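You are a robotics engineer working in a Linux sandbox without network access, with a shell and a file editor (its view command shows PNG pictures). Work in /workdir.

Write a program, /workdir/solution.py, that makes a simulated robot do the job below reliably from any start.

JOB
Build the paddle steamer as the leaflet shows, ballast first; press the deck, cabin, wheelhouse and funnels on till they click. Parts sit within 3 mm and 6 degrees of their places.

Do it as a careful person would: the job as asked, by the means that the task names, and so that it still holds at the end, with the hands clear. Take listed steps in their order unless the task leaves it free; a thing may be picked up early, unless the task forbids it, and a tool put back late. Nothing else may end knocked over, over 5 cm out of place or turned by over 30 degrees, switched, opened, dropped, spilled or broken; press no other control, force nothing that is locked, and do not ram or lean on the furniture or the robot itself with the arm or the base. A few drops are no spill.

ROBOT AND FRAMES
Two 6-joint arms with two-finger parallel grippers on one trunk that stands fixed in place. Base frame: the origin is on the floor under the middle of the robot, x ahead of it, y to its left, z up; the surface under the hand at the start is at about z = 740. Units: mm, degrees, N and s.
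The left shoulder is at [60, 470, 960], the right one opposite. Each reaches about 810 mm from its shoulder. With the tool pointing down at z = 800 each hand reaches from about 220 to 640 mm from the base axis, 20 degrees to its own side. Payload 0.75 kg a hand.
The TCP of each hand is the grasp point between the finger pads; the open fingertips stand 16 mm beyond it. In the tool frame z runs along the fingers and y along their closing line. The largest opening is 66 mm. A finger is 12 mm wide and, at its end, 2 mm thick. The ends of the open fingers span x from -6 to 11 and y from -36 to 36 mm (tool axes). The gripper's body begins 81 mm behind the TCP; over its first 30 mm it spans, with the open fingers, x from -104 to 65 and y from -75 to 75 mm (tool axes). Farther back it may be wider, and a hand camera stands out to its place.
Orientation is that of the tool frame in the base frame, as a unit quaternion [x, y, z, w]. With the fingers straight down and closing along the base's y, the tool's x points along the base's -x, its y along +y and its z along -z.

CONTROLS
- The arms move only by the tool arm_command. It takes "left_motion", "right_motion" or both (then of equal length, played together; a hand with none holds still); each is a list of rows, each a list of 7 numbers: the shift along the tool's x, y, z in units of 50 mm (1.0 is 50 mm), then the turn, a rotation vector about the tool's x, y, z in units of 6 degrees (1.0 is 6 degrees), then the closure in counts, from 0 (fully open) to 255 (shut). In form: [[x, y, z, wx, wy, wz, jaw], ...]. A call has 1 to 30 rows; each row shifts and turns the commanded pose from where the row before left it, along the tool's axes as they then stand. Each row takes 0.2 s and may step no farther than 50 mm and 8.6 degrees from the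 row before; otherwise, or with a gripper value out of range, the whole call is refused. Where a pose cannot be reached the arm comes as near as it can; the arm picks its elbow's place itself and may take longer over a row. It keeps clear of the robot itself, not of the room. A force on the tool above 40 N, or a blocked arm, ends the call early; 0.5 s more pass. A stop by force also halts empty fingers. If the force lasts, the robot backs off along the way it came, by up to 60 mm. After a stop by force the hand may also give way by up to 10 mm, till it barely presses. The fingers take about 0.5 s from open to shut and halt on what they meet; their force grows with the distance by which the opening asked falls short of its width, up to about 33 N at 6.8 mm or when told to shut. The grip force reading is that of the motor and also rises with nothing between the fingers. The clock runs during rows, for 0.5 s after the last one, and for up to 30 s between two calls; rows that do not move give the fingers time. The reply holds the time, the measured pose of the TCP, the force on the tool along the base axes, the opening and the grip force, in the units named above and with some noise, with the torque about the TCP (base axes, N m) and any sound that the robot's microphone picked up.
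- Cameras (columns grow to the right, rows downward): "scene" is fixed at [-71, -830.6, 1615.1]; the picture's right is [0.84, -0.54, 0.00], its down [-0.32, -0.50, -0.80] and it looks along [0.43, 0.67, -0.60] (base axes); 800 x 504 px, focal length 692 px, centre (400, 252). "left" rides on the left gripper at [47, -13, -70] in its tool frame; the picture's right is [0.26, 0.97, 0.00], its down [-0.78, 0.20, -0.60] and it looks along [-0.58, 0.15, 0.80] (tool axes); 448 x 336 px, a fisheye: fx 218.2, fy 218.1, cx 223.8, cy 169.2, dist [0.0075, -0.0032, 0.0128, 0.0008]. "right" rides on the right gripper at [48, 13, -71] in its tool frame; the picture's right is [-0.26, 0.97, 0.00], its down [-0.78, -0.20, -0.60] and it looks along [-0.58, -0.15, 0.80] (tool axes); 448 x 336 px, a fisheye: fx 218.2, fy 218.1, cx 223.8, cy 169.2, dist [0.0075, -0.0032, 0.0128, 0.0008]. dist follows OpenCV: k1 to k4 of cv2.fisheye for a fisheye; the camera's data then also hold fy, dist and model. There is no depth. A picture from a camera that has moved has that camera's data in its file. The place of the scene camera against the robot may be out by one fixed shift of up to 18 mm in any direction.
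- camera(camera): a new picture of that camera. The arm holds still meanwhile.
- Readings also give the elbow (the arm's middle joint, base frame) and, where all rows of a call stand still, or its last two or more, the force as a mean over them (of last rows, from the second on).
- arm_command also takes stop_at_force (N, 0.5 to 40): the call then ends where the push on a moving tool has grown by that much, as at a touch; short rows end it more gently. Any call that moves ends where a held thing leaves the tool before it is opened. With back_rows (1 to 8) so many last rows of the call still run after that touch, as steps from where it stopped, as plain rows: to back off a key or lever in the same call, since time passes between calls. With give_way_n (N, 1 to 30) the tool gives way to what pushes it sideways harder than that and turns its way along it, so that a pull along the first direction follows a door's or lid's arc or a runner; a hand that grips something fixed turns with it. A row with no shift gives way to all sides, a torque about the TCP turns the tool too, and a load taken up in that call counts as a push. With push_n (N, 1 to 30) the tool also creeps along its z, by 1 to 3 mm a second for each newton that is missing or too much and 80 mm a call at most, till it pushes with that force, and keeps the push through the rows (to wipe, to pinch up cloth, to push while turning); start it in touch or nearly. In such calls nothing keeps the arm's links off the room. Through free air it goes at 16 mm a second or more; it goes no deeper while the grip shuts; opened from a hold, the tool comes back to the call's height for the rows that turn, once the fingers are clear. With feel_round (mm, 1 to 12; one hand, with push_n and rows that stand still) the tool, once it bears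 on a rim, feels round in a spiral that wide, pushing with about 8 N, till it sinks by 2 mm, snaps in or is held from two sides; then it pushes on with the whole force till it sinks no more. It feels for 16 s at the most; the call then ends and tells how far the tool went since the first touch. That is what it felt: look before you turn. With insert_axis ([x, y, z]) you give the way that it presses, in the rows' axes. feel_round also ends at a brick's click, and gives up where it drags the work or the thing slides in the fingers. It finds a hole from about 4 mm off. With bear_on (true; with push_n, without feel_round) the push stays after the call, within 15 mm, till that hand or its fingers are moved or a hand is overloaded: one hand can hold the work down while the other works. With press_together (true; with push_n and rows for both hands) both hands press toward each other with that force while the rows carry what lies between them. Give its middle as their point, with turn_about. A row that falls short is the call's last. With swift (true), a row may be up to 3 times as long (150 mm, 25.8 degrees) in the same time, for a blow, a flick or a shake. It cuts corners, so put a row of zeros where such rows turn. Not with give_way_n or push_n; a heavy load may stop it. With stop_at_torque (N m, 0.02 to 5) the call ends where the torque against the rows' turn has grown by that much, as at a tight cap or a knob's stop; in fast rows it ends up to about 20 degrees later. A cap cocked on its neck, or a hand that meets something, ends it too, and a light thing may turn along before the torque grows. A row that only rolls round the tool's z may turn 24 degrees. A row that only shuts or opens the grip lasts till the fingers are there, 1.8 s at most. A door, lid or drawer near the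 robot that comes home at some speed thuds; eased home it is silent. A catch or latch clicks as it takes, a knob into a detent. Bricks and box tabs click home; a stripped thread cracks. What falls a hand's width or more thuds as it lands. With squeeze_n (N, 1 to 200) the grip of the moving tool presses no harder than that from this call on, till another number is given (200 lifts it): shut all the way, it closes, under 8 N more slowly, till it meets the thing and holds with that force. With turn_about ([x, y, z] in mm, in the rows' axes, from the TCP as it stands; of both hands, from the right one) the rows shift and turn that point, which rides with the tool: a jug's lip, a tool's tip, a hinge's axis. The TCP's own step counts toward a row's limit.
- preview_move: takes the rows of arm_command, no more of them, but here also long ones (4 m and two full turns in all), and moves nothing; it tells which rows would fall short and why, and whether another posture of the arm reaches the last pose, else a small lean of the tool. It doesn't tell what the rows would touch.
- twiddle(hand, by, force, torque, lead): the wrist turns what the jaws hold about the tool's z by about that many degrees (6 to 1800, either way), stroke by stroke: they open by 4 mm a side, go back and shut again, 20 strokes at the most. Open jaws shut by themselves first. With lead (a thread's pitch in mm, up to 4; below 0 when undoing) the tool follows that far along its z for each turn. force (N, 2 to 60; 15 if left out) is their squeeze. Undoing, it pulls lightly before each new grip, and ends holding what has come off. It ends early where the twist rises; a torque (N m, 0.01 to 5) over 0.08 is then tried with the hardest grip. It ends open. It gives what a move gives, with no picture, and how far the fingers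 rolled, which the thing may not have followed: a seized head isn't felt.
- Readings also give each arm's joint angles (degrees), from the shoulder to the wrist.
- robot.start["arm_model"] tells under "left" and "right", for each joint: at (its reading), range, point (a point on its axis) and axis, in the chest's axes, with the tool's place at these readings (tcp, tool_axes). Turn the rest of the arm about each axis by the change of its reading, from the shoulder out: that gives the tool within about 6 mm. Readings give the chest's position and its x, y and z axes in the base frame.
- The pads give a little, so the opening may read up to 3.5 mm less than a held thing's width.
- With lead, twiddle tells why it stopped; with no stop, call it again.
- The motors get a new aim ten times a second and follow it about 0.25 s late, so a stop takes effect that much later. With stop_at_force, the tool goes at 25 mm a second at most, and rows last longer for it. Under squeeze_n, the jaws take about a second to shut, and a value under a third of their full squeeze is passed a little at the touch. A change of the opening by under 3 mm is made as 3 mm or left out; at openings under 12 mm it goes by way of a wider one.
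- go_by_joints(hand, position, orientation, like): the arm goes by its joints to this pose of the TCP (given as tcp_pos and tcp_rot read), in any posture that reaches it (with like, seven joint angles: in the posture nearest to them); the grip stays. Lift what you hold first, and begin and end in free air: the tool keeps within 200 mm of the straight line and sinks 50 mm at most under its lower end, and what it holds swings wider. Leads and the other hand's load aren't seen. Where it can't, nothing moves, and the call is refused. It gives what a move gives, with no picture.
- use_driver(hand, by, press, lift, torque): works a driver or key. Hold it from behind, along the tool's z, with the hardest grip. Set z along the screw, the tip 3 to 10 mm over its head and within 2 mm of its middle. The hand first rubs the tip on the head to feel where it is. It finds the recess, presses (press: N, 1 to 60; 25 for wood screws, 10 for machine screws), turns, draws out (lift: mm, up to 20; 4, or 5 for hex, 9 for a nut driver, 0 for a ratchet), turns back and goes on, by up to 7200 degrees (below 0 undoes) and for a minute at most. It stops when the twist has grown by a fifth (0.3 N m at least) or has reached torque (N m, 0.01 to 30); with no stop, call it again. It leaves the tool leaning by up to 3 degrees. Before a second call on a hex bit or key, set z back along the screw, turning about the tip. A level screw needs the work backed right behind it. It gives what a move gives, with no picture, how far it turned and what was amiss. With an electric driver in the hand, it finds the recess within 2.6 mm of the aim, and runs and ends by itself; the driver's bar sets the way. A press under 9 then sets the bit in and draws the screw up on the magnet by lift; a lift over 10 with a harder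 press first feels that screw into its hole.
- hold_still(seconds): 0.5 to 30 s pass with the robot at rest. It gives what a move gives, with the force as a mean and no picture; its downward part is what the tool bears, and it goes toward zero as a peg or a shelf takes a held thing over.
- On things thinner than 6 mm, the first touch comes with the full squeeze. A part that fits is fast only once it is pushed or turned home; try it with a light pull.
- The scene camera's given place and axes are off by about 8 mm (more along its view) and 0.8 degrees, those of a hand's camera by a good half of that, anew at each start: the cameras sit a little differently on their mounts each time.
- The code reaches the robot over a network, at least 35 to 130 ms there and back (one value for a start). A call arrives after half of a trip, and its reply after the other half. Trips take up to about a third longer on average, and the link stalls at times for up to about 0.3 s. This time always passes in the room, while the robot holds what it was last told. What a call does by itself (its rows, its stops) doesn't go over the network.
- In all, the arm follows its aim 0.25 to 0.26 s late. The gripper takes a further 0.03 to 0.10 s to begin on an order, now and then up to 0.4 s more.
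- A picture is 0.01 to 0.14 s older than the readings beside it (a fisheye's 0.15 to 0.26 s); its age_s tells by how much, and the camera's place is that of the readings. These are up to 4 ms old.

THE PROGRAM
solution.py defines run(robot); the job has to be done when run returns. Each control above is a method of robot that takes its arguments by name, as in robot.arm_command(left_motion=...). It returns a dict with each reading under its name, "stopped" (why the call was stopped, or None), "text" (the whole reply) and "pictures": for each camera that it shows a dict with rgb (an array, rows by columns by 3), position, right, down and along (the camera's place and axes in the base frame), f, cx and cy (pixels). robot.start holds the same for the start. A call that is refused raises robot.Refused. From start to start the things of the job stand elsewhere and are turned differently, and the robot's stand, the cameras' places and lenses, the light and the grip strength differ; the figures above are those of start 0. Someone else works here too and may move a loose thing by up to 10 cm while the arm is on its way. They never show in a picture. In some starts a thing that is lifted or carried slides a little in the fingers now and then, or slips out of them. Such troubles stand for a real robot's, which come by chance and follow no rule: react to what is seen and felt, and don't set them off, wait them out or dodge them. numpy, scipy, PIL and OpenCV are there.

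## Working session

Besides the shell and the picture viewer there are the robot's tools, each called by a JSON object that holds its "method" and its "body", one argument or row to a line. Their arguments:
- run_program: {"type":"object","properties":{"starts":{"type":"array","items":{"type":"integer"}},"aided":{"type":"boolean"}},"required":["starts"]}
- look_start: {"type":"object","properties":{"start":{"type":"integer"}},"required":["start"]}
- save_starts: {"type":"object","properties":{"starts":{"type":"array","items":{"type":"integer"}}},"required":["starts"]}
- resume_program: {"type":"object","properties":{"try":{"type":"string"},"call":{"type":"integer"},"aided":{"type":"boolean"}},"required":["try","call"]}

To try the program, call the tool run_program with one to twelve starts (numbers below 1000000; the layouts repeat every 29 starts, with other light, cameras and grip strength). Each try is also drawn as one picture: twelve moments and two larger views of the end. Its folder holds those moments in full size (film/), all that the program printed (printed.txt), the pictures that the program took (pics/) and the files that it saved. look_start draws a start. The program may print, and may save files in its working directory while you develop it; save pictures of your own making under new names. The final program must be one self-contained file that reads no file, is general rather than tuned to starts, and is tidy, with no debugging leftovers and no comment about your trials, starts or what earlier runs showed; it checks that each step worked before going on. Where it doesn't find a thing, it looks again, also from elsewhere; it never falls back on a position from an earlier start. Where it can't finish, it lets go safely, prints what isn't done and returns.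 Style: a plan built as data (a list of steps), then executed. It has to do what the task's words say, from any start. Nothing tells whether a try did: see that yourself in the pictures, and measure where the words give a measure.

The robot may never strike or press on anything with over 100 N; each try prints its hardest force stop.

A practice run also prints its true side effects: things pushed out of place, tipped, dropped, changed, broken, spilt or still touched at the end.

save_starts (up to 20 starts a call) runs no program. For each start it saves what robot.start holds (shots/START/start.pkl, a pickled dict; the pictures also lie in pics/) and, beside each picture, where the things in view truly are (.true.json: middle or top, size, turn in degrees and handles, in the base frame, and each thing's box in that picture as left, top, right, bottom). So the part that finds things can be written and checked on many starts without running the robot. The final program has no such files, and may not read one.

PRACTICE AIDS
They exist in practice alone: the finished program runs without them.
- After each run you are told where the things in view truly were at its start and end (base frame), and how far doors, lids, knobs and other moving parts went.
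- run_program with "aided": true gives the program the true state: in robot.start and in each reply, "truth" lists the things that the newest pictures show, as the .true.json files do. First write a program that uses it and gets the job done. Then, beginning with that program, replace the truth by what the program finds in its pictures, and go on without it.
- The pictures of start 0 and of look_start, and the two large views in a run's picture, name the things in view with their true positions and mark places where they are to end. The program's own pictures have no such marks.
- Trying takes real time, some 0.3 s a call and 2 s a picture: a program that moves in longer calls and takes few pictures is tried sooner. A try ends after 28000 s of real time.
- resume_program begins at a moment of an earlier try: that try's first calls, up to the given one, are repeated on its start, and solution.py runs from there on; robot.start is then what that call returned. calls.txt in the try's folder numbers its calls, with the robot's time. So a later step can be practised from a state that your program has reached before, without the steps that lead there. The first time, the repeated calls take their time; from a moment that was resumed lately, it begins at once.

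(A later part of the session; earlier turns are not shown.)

{"method": "run_program", "body": {
  "starts": [1,2,8,10,14,16,19,23],
  "aided": true
}}

```text
start 1: the program ran to its end; ended at 121 s after 47 calls; force stops 0; side effects: none; picture: runs/012_start1/film.png
truly, at the start (base frame, mm): toy steamer hull middle [519.0, 18.0, 760.0], turned -150.0 degrees; ballast block middle [534.0, 275.0, 758.0], turned -87.0 degrees; ballast block middle [567.0, 194.0, 758.0], turned 97.0 degrees; paddle wheel middle [534.0, 371.0, 774.0], turned -87.0 degrees; funnel top middle [500.0, -241.0, 752.0], turned -159.0 degrees; toy lifebuoy middle [500.0, -295.0, 760.0], turned -90.0 degrees; toy barrel middle [340.0, -498.0, 754.0], turned -79.0 degrees; funnel top middle [580.0, -375.0, 755.0], turned -90.0 degrees; toy lifebuoy middle [500.0, -375.0, 760.0], turned -90.0 degrees; toy barrel middle [367.0, -445.0, 754.0], turned -153.0 degrees; toy mast middle [610.0, -460.0, 796.0], turned -90.0 degrees; toy pennant middle [402.0, -303.0, 759.0], turned -32.0 degrees; steamer deck middle [743.0, 308.0, 761.0], turned -87.0 degrees; steamer cabin middle [635.0, 360.0, 770.0], turned -87.0 degrees; wheelhouse middle [645.0, 200.0, 763.0], turned -42.0 degrees; steamer funnel middle [694.0, -344.0, 758.0], turned 95.0 degrees
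truly, at the end (base frame, mm): toy steamer hull middle [519.0, 18.0, 760.0], turned -150.0 degrees; ballast block middle [534.0, 275.0, 758.0], turned -87.0 degrees; ballast block middle [567.0, 194.0, 758.0], turned 97.0 degrees; paddle wheel middle [534.0, 371.0, 774.0], turned -87.0 degrees; funnel top middle [500.0, -241.0, 752.0], turned -159.0 degrees; toy lifebuoy middle [500.0, -295.0, 760.0], turned -90.0 degrees; toy barrel middle [340.0, -498.0, 754.0], turned -79.0 degrees; funnel top middle [580.0, -375.0, 755.0], turned -90.0 degrees; toy lifebuoy middle [500.0, -375.0, 760.0], turned -90.0 degrees; toy barrel middle [367.0, -445.0, 754.0], turned -153.0 degrees; toy mast middle [610.0, -460.0, 796.0], turned -90.0 degrees; toy pennant middle [402.0, -303.0, 759.0], turned -32.0 degrees; steamer deck middle [743.0, 308.0, 761.0], turned -87.0 degrees; steamer cabin middle [635.0, 360.0, 770.0], turned -87.0 degrees; wheelhouse middle [645.0, 200.0, 763.0], turned -42.0 degrees; steamer funnel middle [694.0, -344.0, 758.0], turned 95.0 degrees

start 2: the program ran to its end; ended at 123 s after 46 calls; force stops 0; side effects: none; picture: runs/012_start2/film.png
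truly, at the start (base frame, mm): toy steamer hull middle [509.0, -18.0, 760.0], turned -118.0 degrees; ballast block middle [523.0, 294.0, 758.0], turned -102.0 degrees; ballast block middle [524.0, 231.0, 758.0], turned -52.0 degrees; paddle wheel middle [548.0, 387.0, 774.0], turned -102.0 degrees; funnel top middle [577.0, -304.0, 755.0], turned -91.0 degrees; toy lifebuoy middle [497.0, -303.0, 760.0], turned -91.0 degrees; toy barrel middle [342.0, -481.0, 750.0], turned -94.0 degrees; funnel top middle [576.0, -384.0, 755.0], turned -91.0 degrees; toy lifebuoy middle [496.0, -383.0, 760.0], turned -91.0 degrees; toy barrel middle [349.0, -322.0, 750.0], turned 92.0 degrees; toy mast middle [605.0, -469.0, 796.0], turned -91.0 degrees; toy pennant middle [434.0, -382.0, 759.0], turned 5.0 degrees; steamer deck middle [734.0, 274.0, 761.0], turned -102.0 degrees; steamer cabin middle [642.0, 351.0, 770.0], turned -102.0 degrees; wheelhouse middle [625.0, 192.0, 763.0], turned 18.0 degrees; steamer funnel middle [647.0, -334.0, 758.0], turned -56.0 degrees
truly, at the end (base frame, mm): toy steamer hull middle [509.0, -18.0, 760.0], turned -118.0 degrees; ballast block middle [523.0, 294.0, 758.0], turned -102.0 degrees; ballast block middle [524.0, 231.0, 758.0], turned -52.0 degrees; paddle wheel middle [548.0, 387.0, 774.0], turned -102.0 degrees; funnel top middle [577.0, -304.0, 755.0], turned -91.0 degrees; toy lifebuoy middle [497.0, -303.0, 760.0], turned -91.0 degrees; toy barrel middle [342.0, -481.0, 750.0], turned -94.0 degrees; funnel top middle [576.0, -384.0, 755.0], turned -91.0 degrees; toy lifebuoy middle [496.0, -383.0, 760.0], turned -91.0 degrees; toy barrel middle [349.0, -322.0, 750.0], turned 92.0 degrees; toy mast middle [605.0, -469.0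, 796.0], turned -91.0 degrees; toy pennant middle [434.0, -382.0, 759.0], turned 5.0 degrees; steamer deck middle [734.0, 274.0, 761.0], turned -102.0 degrees; steamer cabin middle [642.0, 351.0, 770.0], turned -102.0 degrees; wheelhouse middle [625.0, 192.0, 763.0], turned 18.0 degrees; steamer funnel middle [647.0, -334.0, 758.0], turned -56.0 degrees

start 8: the program ran to its end; ended at 124 s after 48 calls; force stops 0; side effects: none; picture: runs/012_start8/film.png
truly, at the start (base frame, mm): toy steamer hull middle [517.0, 13.0, 760.0], turned 29.0 degrees; ballast block middle [494.0, 348.0, 758.0], turned -7.0 degrees; ballast block middle [491.0, 298.0, 756.0], turned 39.0 degrees; paddle wheel middle [543.0, 501.0, 774.0], turned -103.0 degrees; funnel top middle [563.0, -231.0, 755.0], turned -42.0 degrees; toy lifebuoy middle [500.0, -195.0, 760.0], turned -90.0 degrees; toy barrel middle [341.0, -193.0, 754.0], turned 0.0 degrees; funnel top middle [618.0, -227.0, 755.0], turned -88.0 degrees; toy lifebuoy middle [500.0, -275.0, 760.0], turned -90.0 degrees; toy barrel middle [264.0, -261.0, 754.0], turned 73.0 degrees; toy mast middle [610.0, -360.0, 796.0], turned -90.0 degrees; toy pennant middle [511.0, -423.0, 751.0], turned 176.0 degrees; steamer deck middle [726.0, 385.0, 761.0], turned -103.0 degrees; steamer cabin middle [636.0, 463.0, 770.0], turned -103.0 degrees; wheelhouse middle [610.0, 319.0, 763.0], turned 112.0 degrees; steamer funnel middle [498.0, -121.0, 750.0], turned 107.0 degrees
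truly, at the end (base frame, mm): toy steamer hull middle [517.0, 13.0, 760.0], turned 29.0 degrees; ballast block middle [494.0, 348.0, 758.0], turned -7.0 degrees; ballast block middle [491.0, 298.0, 756.0], turned 39.0 degrees; paddle wheel middle [543.0, 501.0, 774.0], turned -103.0 degrees; funnel top middle [563.0, -231.0, 755.0], turned -42.0 degrees; toy lifebuoy middle [500.0, -195.0, 760.0], turned -90.0 degrees; toy barrel middle [341.0, -193.0, 754.0], turned 0.0 degrees; funnel top middle [618.0, -227.0, 755.0], turned -88.0 degrees; toy lifebuoy middle [500.0, -275.0, 760.0], turned -90.0 degrees; toy mast middle [610.0, -360.0, 796.0], turned -90.0 degrees; toy pennant middle [511.0, -423.0, 751.0], turned 176.0 degrees; steamer deck middle [726.0, 385.0, 761.0], turned -103.0 degrees; steamer cabin middle [636.0, 463.0, 770.0], turned -103.0 degrees; wheelhouse middle [610.0, 319.0, 763.0], turned 112.0 degrees; steamer funnel middle [498.0, -121.0, 750.0], turned 107.0 degrees; steamer funnel middle [660.0, -275.0, 771.0], turned -90.0 degrees

start 10: the program ran to its end; ended at 122 s after 47 calls; force stops 0; side effects: none; picture: runs/012_start10/film.png
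truly, at the start (base frame, mm): toy steamer hull middle [476.0, 96.0, 760.0], turned -168.0 degrees; ballast block middle [529.0, 337.0, 758.0], turned -91.0 degrees; ballast block middle [528.0, 267.0, 758.0], turned -91.0 degrees; paddle wheel middle [535.0, 434.0, 774.0], turned -91.0 degrees; funnel top middle [611.0, -195.0, 755.0], turned 105.0 degrees; toy lifebuoy middle [500.0, -195.0, 760.0], turned -90.0 degrees; toy barrel middle [457.0, -215.0, 762.0], turned 55.0 degrees; funnel top middle [575.0, -238.0, 755.0], turned -5.0 degrees; toy lifebuoy middle [500.0, -275.0, 760.0], turned -90.0 degrees; toy barrel middle [466.0, -409.0, 762.0], turned -54.0 degrees; toy mast middle [610.0, -360.0, 796.0], turned -90.0 degrees; toy pennant middle [393.0, -324.0, 759.0], turned -25.0 degrees; steamer deck middle [739.0, 358.0, 761.0], turned -91.0 degrees; steamer cabin middle [473.0, 508.0, 766.0], turned -169.0 degrees; wheelhouse middle [603.0, 271.0, 763.0], turned 119.0 degrees; steamer funnel middle [679.0, -208.0, 758.0], turned 72.0 degrees
truly, at the end (base frame, mm): toy steamer hull middle [476.0, 96.0, 760.0], turned -168.0 degrees; ballast block middle [529.0, 337.0, 758.0], turned -91.0 degrees; ballast block middle [528.0, 267.0, 758.0], turned -91.0 degrees; paddle wheel middle [535.0, 434.0, 774.0], turned -91.0 degrees; funnel top middle [611.0, -195.0, 755.0], turned 105.0 degrees; toy lifebuoy middle [500.0, -195.0, 760.0], turned -90.0 degrees; toy barrel middle [457.0, -215.0, 762.0], turned 55.0 degrees; funnel top middle [575.0, -238.0, 755.0], turned -5.0 degrees; toy lifebuoy middle [500.0, -275.0, 760.0], turned -90.0 degrees; toy barrel middle [466.0, -409.0, 762.0], turned -54.0 degrees; toy mast middle [610.0, -360.0, 796.0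], turned -90.0 degrees; toy pennant middle [393.0, -324.0, 759.0], turned -25.0 degrees; steamer deck middle [739.0, 358.0, 761.0], turned -91.0 degrees; steamer cabin middle [473.0, 508.0, 766.0], turned -169.0 degrees; wheelhouse middle [603.0, 271.0, 763.0], turned 119.0 degrees; steamer funnel middle [679.0, -208.0, 758.0], turned 72.0 degrees

start 14: the program ran to its end; ended at 109 s after 47 calls; force stops 0; side effects: none; picture: runs/012_start14/film.png
truly, at the start (base frame, mm): toy steamer hull middle [534.0, 1.0, 760.0], turned 2.0 degrees; ballast block middle [634.0, 287.0, 758.0], turned -18.0 degrees; ballast block middle [572.0, 288.0, 758.0], turned 74.0 degrees; paddle wheel middle [525.0, 448.0, 774.0], turned -93.0 degrees; funnel top middle [580.0, -195.0, 755.0], turned -90.0 degrees; toy lifebuoy middle [500.0, -195.0, 760.0], turned -90.0 degrees; toy barrel middle [442.0, -229.0, 762.0], turned -54.0 degrees; funnel top middle [580.0, -275.0, 755.0], turned -90.0 degrees; toy lifebuoy middle [500.0, -275.0, 760.0], turned -90.0 degrees; toy barrel middle [360.0, -320.0, 750.0], turned -92.0 degrees; toy mast middle [610.0, -360.0, 796.0], turned -90.0 degrees; toy pennant middle [444.0, -296.0, 759.0], turned 40.0 degrees; steamer deck middle [727.0, 365.0, 761.0], turned -93.0 degrees; steamer cabin middle [624.0, 427.0, 770.0], turned -93.0 degrees; wheelhouse middle [510.0, 236.0, 760.0], turned -1.0 degrees; steamer funnel middle [625.0, -206.0, 758.0], turned 85.0 degrees
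truly, at the end (base frame, mm): toy steamer hull middle [534.0, 1.0, 760.0], turned 2.0 degrees; ballast block middle [634.0, 287.0, 758.0], turned -18.0 degrees; ballast block middle [572.0, 288.0, 758.0], turned 74.0 degrees; paddle wheel middle [525.0, 448.0, 774.0], turned -93.0 degrees; funnel top middle [580.0, -195.0, 755.0], turned -90.0 degrees; toy lifebuoy middle [500.0, -195.0, 760.0], turned -90.0 degrees; toy barrel middle [442.0, -229.0, 762.0], turned -54.0 degrees; funnel top middle [580.0, -275.0, 755.0], turned -90.0 degrees; toy lifebuoy middle [500.0, -275.0, 760.0], turned -90.0 degrees; toy barrel middle [360.0, -320.0, 750.0], turned -92.0 degrees; toy mast middle [610.0, -360.0, 796.0], turned -90.0 degrees; toy pennant middle [444.0, -296.0, 759.0], turned 40.0 degrees; steamer deck middle [727.0, 365.0, 761.0], turned -93.0 degrees; steamer cabin middle [624.0, 427.0, 770.0], turned -93.0 degrees; wheelhouse middle [510.0, 236.0, 760.0], turned -1.0 degrees; steamer funnel middle [625.0, -206.0, 758.0], turned 85.0 degrees

start 16: the program ran to its end; ended at 103 s after 45 calls; force stops 0; side effects: none; picture: runs/012_start16/film.png
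truly, at the start (base frame, mm): toy steamer hull middle [470.0, -73.0, 760.0], turned 104.0 degrees; ballast block middle [521.0, 113.0, 750.0], turned -151.0 degrees; ballast block middle [555.0, 172.0, 758.0], turned -2.0 degrees; paddle wheel middle [527.0, 341.0, 774.0], turned -91.0 degrees; funnel top middle [573.0, -328.0, 755.0], turned -9.0 degrees; toy lifebuoy middle [500.0, -295.0, 760.0], turned -90.0 degrees; toy barrel middle [400.0, -335.0, 762.0], turned -111.0 degrees; funnel top middle [515.0, -241.0, 752.0], turned -66.0 degrees; toy lifebuoy middle [500.0, -375.0, 760.0], turned -90.0 degrees; toy barrel middle [412.0, -428.0, 762.0], turned -39.0 degrees; toy mast middle [610.0, -460.0, 796.0], turned -90.0 degrees; toy pennant middle [206.0, -289.0, 751.0], turned 13.0 degrees; steamer deck middle [730.0, 262.0, 761.0], turned -91.0 degrees; steamer cabin middle [627.0, 322.0, 770.0], turned -91.0 degrees; wheelhouse middle [638.0, 159.0, 763.0], turned 103.0 degrees; steamer funnel middle [615.0, -297.0, 758.0], turned -166.0 degrees
truly, at the end (base frame, mm): toy steamer hull middle [470.0, -73.0, 760.0], turned 104.0 degrees; ballast block middle [521.0, 113.0, 750.0], turned -151.0 degrees; ballast block middle [555.0, 172.0, 758.0], turned -2.0 degrees; paddle wheel middle [527.0, 341.0, 774.0], turned -91.0 degrees; funnel top middle [573.0, -328.0, 755.0], turned -9.0 degrees; toy lifebuoy middle [500.0, -295.0, 760.0], turned -90.0 degrees; toy barrel middle [400.0, -335.0, 762.0], turned -111.0 degrees; funnel top middle [515.0, -241.0, 752.0], turned -66.0 degrees; toy lifebuoy middle [500.0, -375.0, 760.0], turned -90.0 degrees; toy barrel middle [412.0, -428.0, 762.0], turned -39.0 degrees; toy mast middle [610.0, -460.0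, 796.0], turned -90.0 degrees; toy pennant middle [206.0, -289.0, 751.0], turned 13.0 degrees; steamer deck middle [730.0, 262.0, 761.0], turned -91.0 degrees; steamer cabin middle [627.0, 322.0, 770.0], turned -91.0 degrees; wheelhouse middle [638.0, 159.0, 763.0], turned 103.0 degrees; steamer funnel middle [615.0, -297.0, 758.0], turned -166.0 degrees

start 19: the program ran to its end; ended at 120 s after 47 calls; force stops 0; side effects: none; picture: runs/012_start19/film.png
truly, at the start (base frame, mm): toy steamer hull middle [506.0, 73.0, 760.0], turned -33.0 degrees; ballast block middle [559.0, 278.0, 758.0], turned -176.0 degrees; ballast block middle [496.0, 262.0, 758.0], turned -74.0 degrees; paddle wheel middle [540.0, 458.0, 774.0], turned -96.0 degrees; funnel top middle [580.0, -195.0, 755.0], turned -90.0 degrees; toy lifebuoy middle [500.0, -195.0, 760.0], turned -90.0 degrees; toy barrel middle [447.0, -188.0, 762.0], turned 111.0 degrees; funnel top middle [493.0, -155.0, 755.0], turned -92.0 degrees; toy lifebuoy middle [500.0, -275.0, 760.0], turned -90.0 degrees; toy barrel middle [460.0, -433.0, 754.0], turned -38.0 degrees; toy mast middle [610.0, -360.0, 796.0], turned -90.0 degrees; toy pennant middle [390.0, -441.0, 744.0], turned 42.0 degrees; steamer deck middle [737.0, 364.0, 761.0], turned -96.0 degrees; steamer cabin middle [638.0, 432.0, 770.0], turned -96.0 degrees; wheelhouse middle [447.0, 509.0, 755.0], turned -152.0 degrees; steamer funnel middle [680.0, -224.0, 758.0], turned -171.0 degrees
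truly, at the end (base frame, mm): toy steamer hull middle [506.0, 73.0, 760.0], turned -33.0 degrees; ballast block middle [559.0, 278.0, 758.0], turned -176.0 degrees; ballast block middle [496.0, 262.0, 758.0], turned -74.0 degrees; paddle wheel middle [540.0, 458.0, 774.0], turned -96.0 degrees; funnel top middle [580.0, -195.0, 755.0], turned -90.0 degrees; toy lifebuoy middle [500.0, -195.0, 760.0], turned -90.0 degrees; toy barrel middle [447.0, -188.0, 762.0], turned 111.0 degrees; funnel top middle [493.0, -155.0, 755.0], turned -92.0 degrees; toy lifebuoy middle [500.0, -275.0, 760.0], turned -90.0 degrees; toy barrel middle [460.0, -433.0, 754.0], turned -38.0 degrees; toy mast middle [610.0, -360.0, 796.0], turned -90.0 degrees; toy pennant middle [390.0, -441.0, 744.0], turned 42.0 degrees; steamer deck middle [737.0, 364.0, 761.0], turned -96.0 degrees; steamer cabin middle [638.0, 432.0, 770.0], turned -96.0 degrees; wheelhouse middle [447.0, 509.0, 755.0], turned -152.0 degrees; steamer funnel middle [680.0, -224.0, 758.0], turned -171.0 degrees

start 23: the program ran to its end; ended at 120 s after 48 calls; force stops 0; side effects: none; picture: runs/012_start23/film.png
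truly, at the start (base frame, mm): toy steamer hull middle [523.0, 105.0, 760.0], turned -50.0 degrees; ballast block middle [557.0, 332.0, 758.0], turned -149.0 degrees; ballast block middle [534.0, 263.0, 750.0], turned -170.0 degrees; paddle wheel middle [447.0, 521.0, 765.0], turned -46.0 degrees; funnel top middle [580.0, -195.0, 755.0], turned -90.0 degrees; toy lifebuoy middle [500.0, -195.0, 760.0], turned -90.0 degrees; toy barrel middle [365.0, -190.0, 754.0], turned 51.0 degrees; funnel top middle [582.0, -237.0, 755.0], turned 111.0 degrees; toy lifebuoy middle [500.0, -275.0, 760.0], turned -90.0 degrees; toy barrel middle [404.0, -387.0, 762.0], turned -89.0 degrees; toy mast middle [610.0, -360.0, 796.0], turned -90.0 degrees; toy pennant middle [411.0, -441.0, 751.0], turned 73.0 degrees; steamer deck middle [739.0, 402.0, 761.0], turned -93.0 degrees; steamer cabin middle [637.0, 464.0, 770.0], turned -93.0 degrees; wheelhouse middle [647.0, 308.0, 763.0], turned 47.0 degrees; steamer funnel middle [660.0, -195.0, 771.0], turned -90.0 degrees
truly, at the end (base frame, mm): toy steamer hull middle [523.0, 105.0, 760.0], turned -50.0 degrees; ballast block middle [557.0, 332.0, 758.0], turned -149.0 degrees; ballast block middle [534.0, 263.0, 750.0], turned -170.0 degrees; paddle wheel middle [447.0, 521.0, 765.0], turned -46.0 degrees; funnel top middle [580.0, -195.0, 755.0], turned -90.0 degrees; toy lifebuoy middle [500.0, -195.0, 760.0], turned -90.0 degrees; toy barrel middle [365.0, -190.0, 754.0], turned 51.0 degrees; funnel top middle [582.0, -237.0, 755.0], turned 111.0 degrees; toy lifebuoy middle [500.0, -275.0, 760.0], turned -90.0 degrees; toy barrel middle [404.0, -387.0, 762.0], turned -89.0 degrees; toy mast middle [610.0, -360.0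, 796.0], turned -90.0 degrees; toy pennant middle [411.0, -441.0, 751.0], turned 73.0 degrees; steamer deck middle [739.0, 402.0, 761.0], turned -93.0 degrees; steamer cabin middle [637.0, 464.0, 770.0], turned -93.0 degrees; wheelhouse middle [647.0, 308.0, 763.0], turned 47.0 degrees; steamer funnel middle [660.0, -195.0, 771.0], turned -90.0 degrees
```

```bash
cd /workdir && ls && ls src dev && wc -l src/*.py && cat build.py && cat src/a_geom.py src/b_shape.py
```

```text
allt.pkl
build.py
dev
mont.py
pics
runs
shots
solution.py
src
start0
tab.py
v
dev:
__pycache__
a.txt
b.txt
back0.py
boot.py
cal0.py
cams12.pkl
cams18.pkl
cams3.pkl
colstat.pkl
colstat.py
core.py
count.py
crops.py
ex.py
fake.py
finger.pkl
fitfinger.py
fitp.py
fr0.py
fr1.py
gauge.py
kin0.py
params.json
params0.json
pg0.py
pmodels.py
rect.py
show.py
sight12.pkl
sight18.pkl
sight3.pkl
sight7.pkl
t_servo.py
t_step.py
t_survey.py
viz.py

src:
a_geom.py
b_shape.py
c_parts.py
d_view.py
e_fit.py
f_search.py
g_arm.py
h_room.py
k_ways.py
   88 src/a_geom.py
  112 src/b_shape.py
  140 src/c_parts.py
  241 src/d_view.py
   69 src/e_fit.py
   62 src/f_search.py
  185 src/g_arm.py
   74 src/h_room.py
   71 src/k_ways.py
 1042 total
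import glob,sys
src='\n\n'.join(open(f).read().strip('\n')+'\n' for f in sorted(glob.glob('/workdir/src/[a-z]_*.py')))
for extra in sys.argv[1:]: src+='\n\n'+open(f'/workdir/dev/{extra}.py').read()
open('/workdir/solution.py','w').write(src)
"""Builds the toy paddle steamer with two arms and their hand cameras.

Parts are found by colour, located by fitting 3D models to the edges in the pictures,
and fitted together under visual control. Lengths are in mm, angles in degrees.
"""
import itertools
from dataclasses import dataclass, field

import cv2
import numpy as np
from scipy.spatial import ConvexHull, cKDTree
from scipy.spatial.transform import Rotation

# ---------------------------------------------------------------- poses (4 x 4 matrices)

X, Y, Z = np.eye(3)


def unit(v):
    v = np.asarray(v, float)
    return v / (np.linalg.norm(v, axis=-1, keepdims=True) + 1e-12)


def turn(vector):
    """Rotation matrix of a rotation vector in degrees."""
    return cv2.Rodrigues(np.radians(np.asarray(vector, float)))[0]


def turns(axis, angles):
    """Rotation matrices about one unit axis, for an array of angles."""
    cross, angles = np.cross(np.eye(3), axis), np.radians(angles)[..., None, None]
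    return np.eye(3) + np.sin(angles) * cross + (1 - np.cos(angles)) * (cross @ cross)


def turn_vector(matrix):
    return Rotation.from_matrix(matrix[..., :3, :3]).as_rotvec(degrees=True)


def pose(position=(0, 0, 0), rotation=np.eye(3)):
    result = np.zeros(np.broadcast_shapes(np.shape(position)[:-1], np.shape(rotation)[:-2]) + (4, 4))
    result[..., :3, :3], result[..., :3, 3], result[..., 3, 3] = rotation, position, 1
    return result


def spin(vector):
    return pose(rotation=turn(vector))


def inverse(frame):
    return pose(-frame[:3, :3].T @ frame[:3, 3], frame[:3, :3].T)


def apply(frame, points):
    """The points as the frame places them; for a stack of frames, one set of points each."""
    origin = frame[:3, 3] if frame.ndim == 2 else frame[..., None, :3, 3]
    return np.asarray(points, float) @ frame[..., :3, :3].swapaxes(-1, -2) + origin


def shifted(frame, shift):
    return pose(frame[..., :3, 3] + shift, frame[..., :3, :3])


def nudged(frame, change):
    """The frame shifted by change[:3] and turned about its own origin by change[3:], in the outer axes."""
    return pose(frame[:3, 3] + change[:3], turn(change[3:]) @ frame[:3, :3])


def difference(frame, reference):
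    """The change for which nudged(reference, change) is the frame."""
    return np.r_[frame[:3, 3] - reference[:3, 3], turn_vector(frame[:3, :3] @ reference[:3, :3].T)]


def angle_between(a, b):
    return np.degrees(np.arccos(np.clip((unit(a) * unit(b)).sum(-1), -1, 1)))


def swing(a, b):
    """The shortest rotation that takes direction a to direction b."""
    axis = np.cross(a, b)
    if np.linalg.norm(axis) < 1e-9:
        axis = np.cross(a, X if abs(unit(a)[0]) < 0.9 else Y)
    return turn(unit(axis) * angle_between(a, b))


def heading(vector):
    return np.degrees(np.arctan2(vector[1], vector[0]))


# ---------------------------------------------------------------- shapes


@dataclass
class Loft:
    """A solid skinned over closed rings of points, from bottom to top, each ring anticlockwise."""
    rings: np.ndarray
    colour: object          # a name, or a function of the band and the sector
    closed: bool = False    # the last ring joins the first, as in a tube

    def moved(self, frame):
        return Loft(apply(frame, self.rings), self.colour, self.closed)

    def faces(self):
        """Yields the corners (as indices into the rings' points) and the colour of each quadrilateral."""
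        count, size = self.rings.shape[:2]
        paint = self.colour if callable(self.colour) else lambda band, sector: self.colour
        for band in range(count if self.closed else count - 1):
            low, high = band * size, (band + 1) % count * size
            for i in range(size):
                j = (i + 1) % size
                yield (low + i, low + j, high + j, high + i), paint(band, i)
        if not self.closed:
            for i in range(1, size - 1, 2):
                fan = np.array([0, i, i + 1, min(i + 2, size - 1)])
                yield tuple(fan[::-1]), paint(0, 0)
                yield tuple(fan + (count - 1) * size), paint(count - 2, 0)


def stack(levels, colour, closed=False):
    """A loft from (outline, height) pairs."""
    return Loft(np.array([np.c_[outline, np.full(len(outline), z)] for outline, z in levels], float), colour, closed)


def rectangle(length, width, x=0, y=0):
    return np.array([[1, 1], [-1, 1], [-1, -1], [1, -1]]) * [length / 2, width / 2] + [x, y]


def block(length, width, z0, z1, colour, x=0, y=0):
    outline = rectangle(length, width, x, y)
    return stack([(outline, z0), (outline, z1)], colour)


def lathe(profile, colour, x=0, y=0, closed=False, sides=24):
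    """A round solid from (radius, height) pairs."""
    angles = np.arange(sides) * 2 * np.pi / sides
    circle = np.c_[np.cos(angles), np.sin(angles)] * (1 + (np.pi / sides) ** 2 / 4)
    return stack([(circle * radius + [x, y], z) for radius, z in profile], colour, closed)


def tube(outer, inner, z0, z1, colour, x=0, y=0):
    return lathe([(outer, z0), (outer, z1), (inner, z1), (inner, z0)], colour, x, y, closed=True)


def inset(outline, distance):
    along = unit(np.roll(outline, -1, 0) - outline)
    after = np.c_[-along[:, 1], along[:, 0]]
    before = np.roll(after, 1, 0)
    return outline + distance * (before + after) / (1 + (before * after).sum(1, keepdims=True))


class Shape:
    """The faces of some lofts, and points along every edge that can show in a picture."""

    def __init__(self, lofts, spacing=1.5):
        self.lofts = lofts
        quads, colours, edges, offset = [], [], {}, 0
        for loft in lofts:
            for corners, colour in loft.faces():
                corners = [offset + corner for corner in corners]
                for a, b in zip(corners, corners[1:] + corners[:1]):
                    if a != b:
                        edges.setdefault((min(a, b), max(a, b)), []).append(len(quads))
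                quads.append(corners)
                colours.append(colour)
            offset += loft.rings.shape[0] * loft.rings.shape[1]
        self.corners = np.vstack([loft.rings.reshape(-1, 3) for loft in lofts])
        self.quad_corners = np.array(quads)
        self.quads = self.corners[self.quad_corners]
        self.colours = np.array(colours)
        diagonals = np.cross(self.quads[:, 2] - self.quads[:, 0], self.quads[:, 3] - self.quads[:, 1])
        self.normals, self.areas = unit(diagonals), np.linalg.norm(diagonals, axis=1) / 2
        self.middle = (self.corners.min(0) + self.corners.max(0)) / 2
        self.radius = np.linalg.norm(self.corners - self.middle, axis=1).max()

        ends, sides = np.array(list(edges)), np.array(list(edges.values()))
        bend = (self.normals[sides[:, 0]] * self.normals[sides[:, 1]]).sum(1)
        painted = self.colours[sides[:, 0]] != self.colours[sides[:, 1]]
        run = self.corners[ends[:, 1]] - self.corners[ends[:, 0]]
        length = np.linalg.norm(run, axis=1)
        count = np.where((bend < 0.9999) | painted, np.maximum(1, np.round(length / spacing)), 0).astype(int)
        edge = np.repeat(np.arange(len(ends)), count)
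        self.fraction = (np.concatenate([np.arange(n) for n in count]) + 0.5) / count[edge]
        self.ends, self.sides = ends[edge], sides[edge]
        self.points = self.corners[self.ends[:, 0]] + run[edge] * self.fraction[:, None]
        self.steps = run[edge] / count[edge, None]
        self.painted = painted[edge]
        self.sharp = (bend[edge] < 0.6) | self.painted

    def skin(self, spacing):
        """Points spread over the faces."""
        points = []
        for a, b, c, d in self.quads:
            nu = int(max(np.linalg.norm(b - a), np.linalg.norm(c - d)) / spacing) + 1
            nv = int(max(np.linalg.norm(d - a), np.linalg.norm(c - b)) / spacing) + 1
            u, v = np.arange(nu)[:, None, None] / nu, np.arange(nv)[None, :, None] / nv
            points.append(((a + (b - a) * u) * (1 - v) + (d + (c - d) * u) * v).reshape(-1, 3))
        return np.vstack(points)


# ---------------------------------------------------------------- the parts
```

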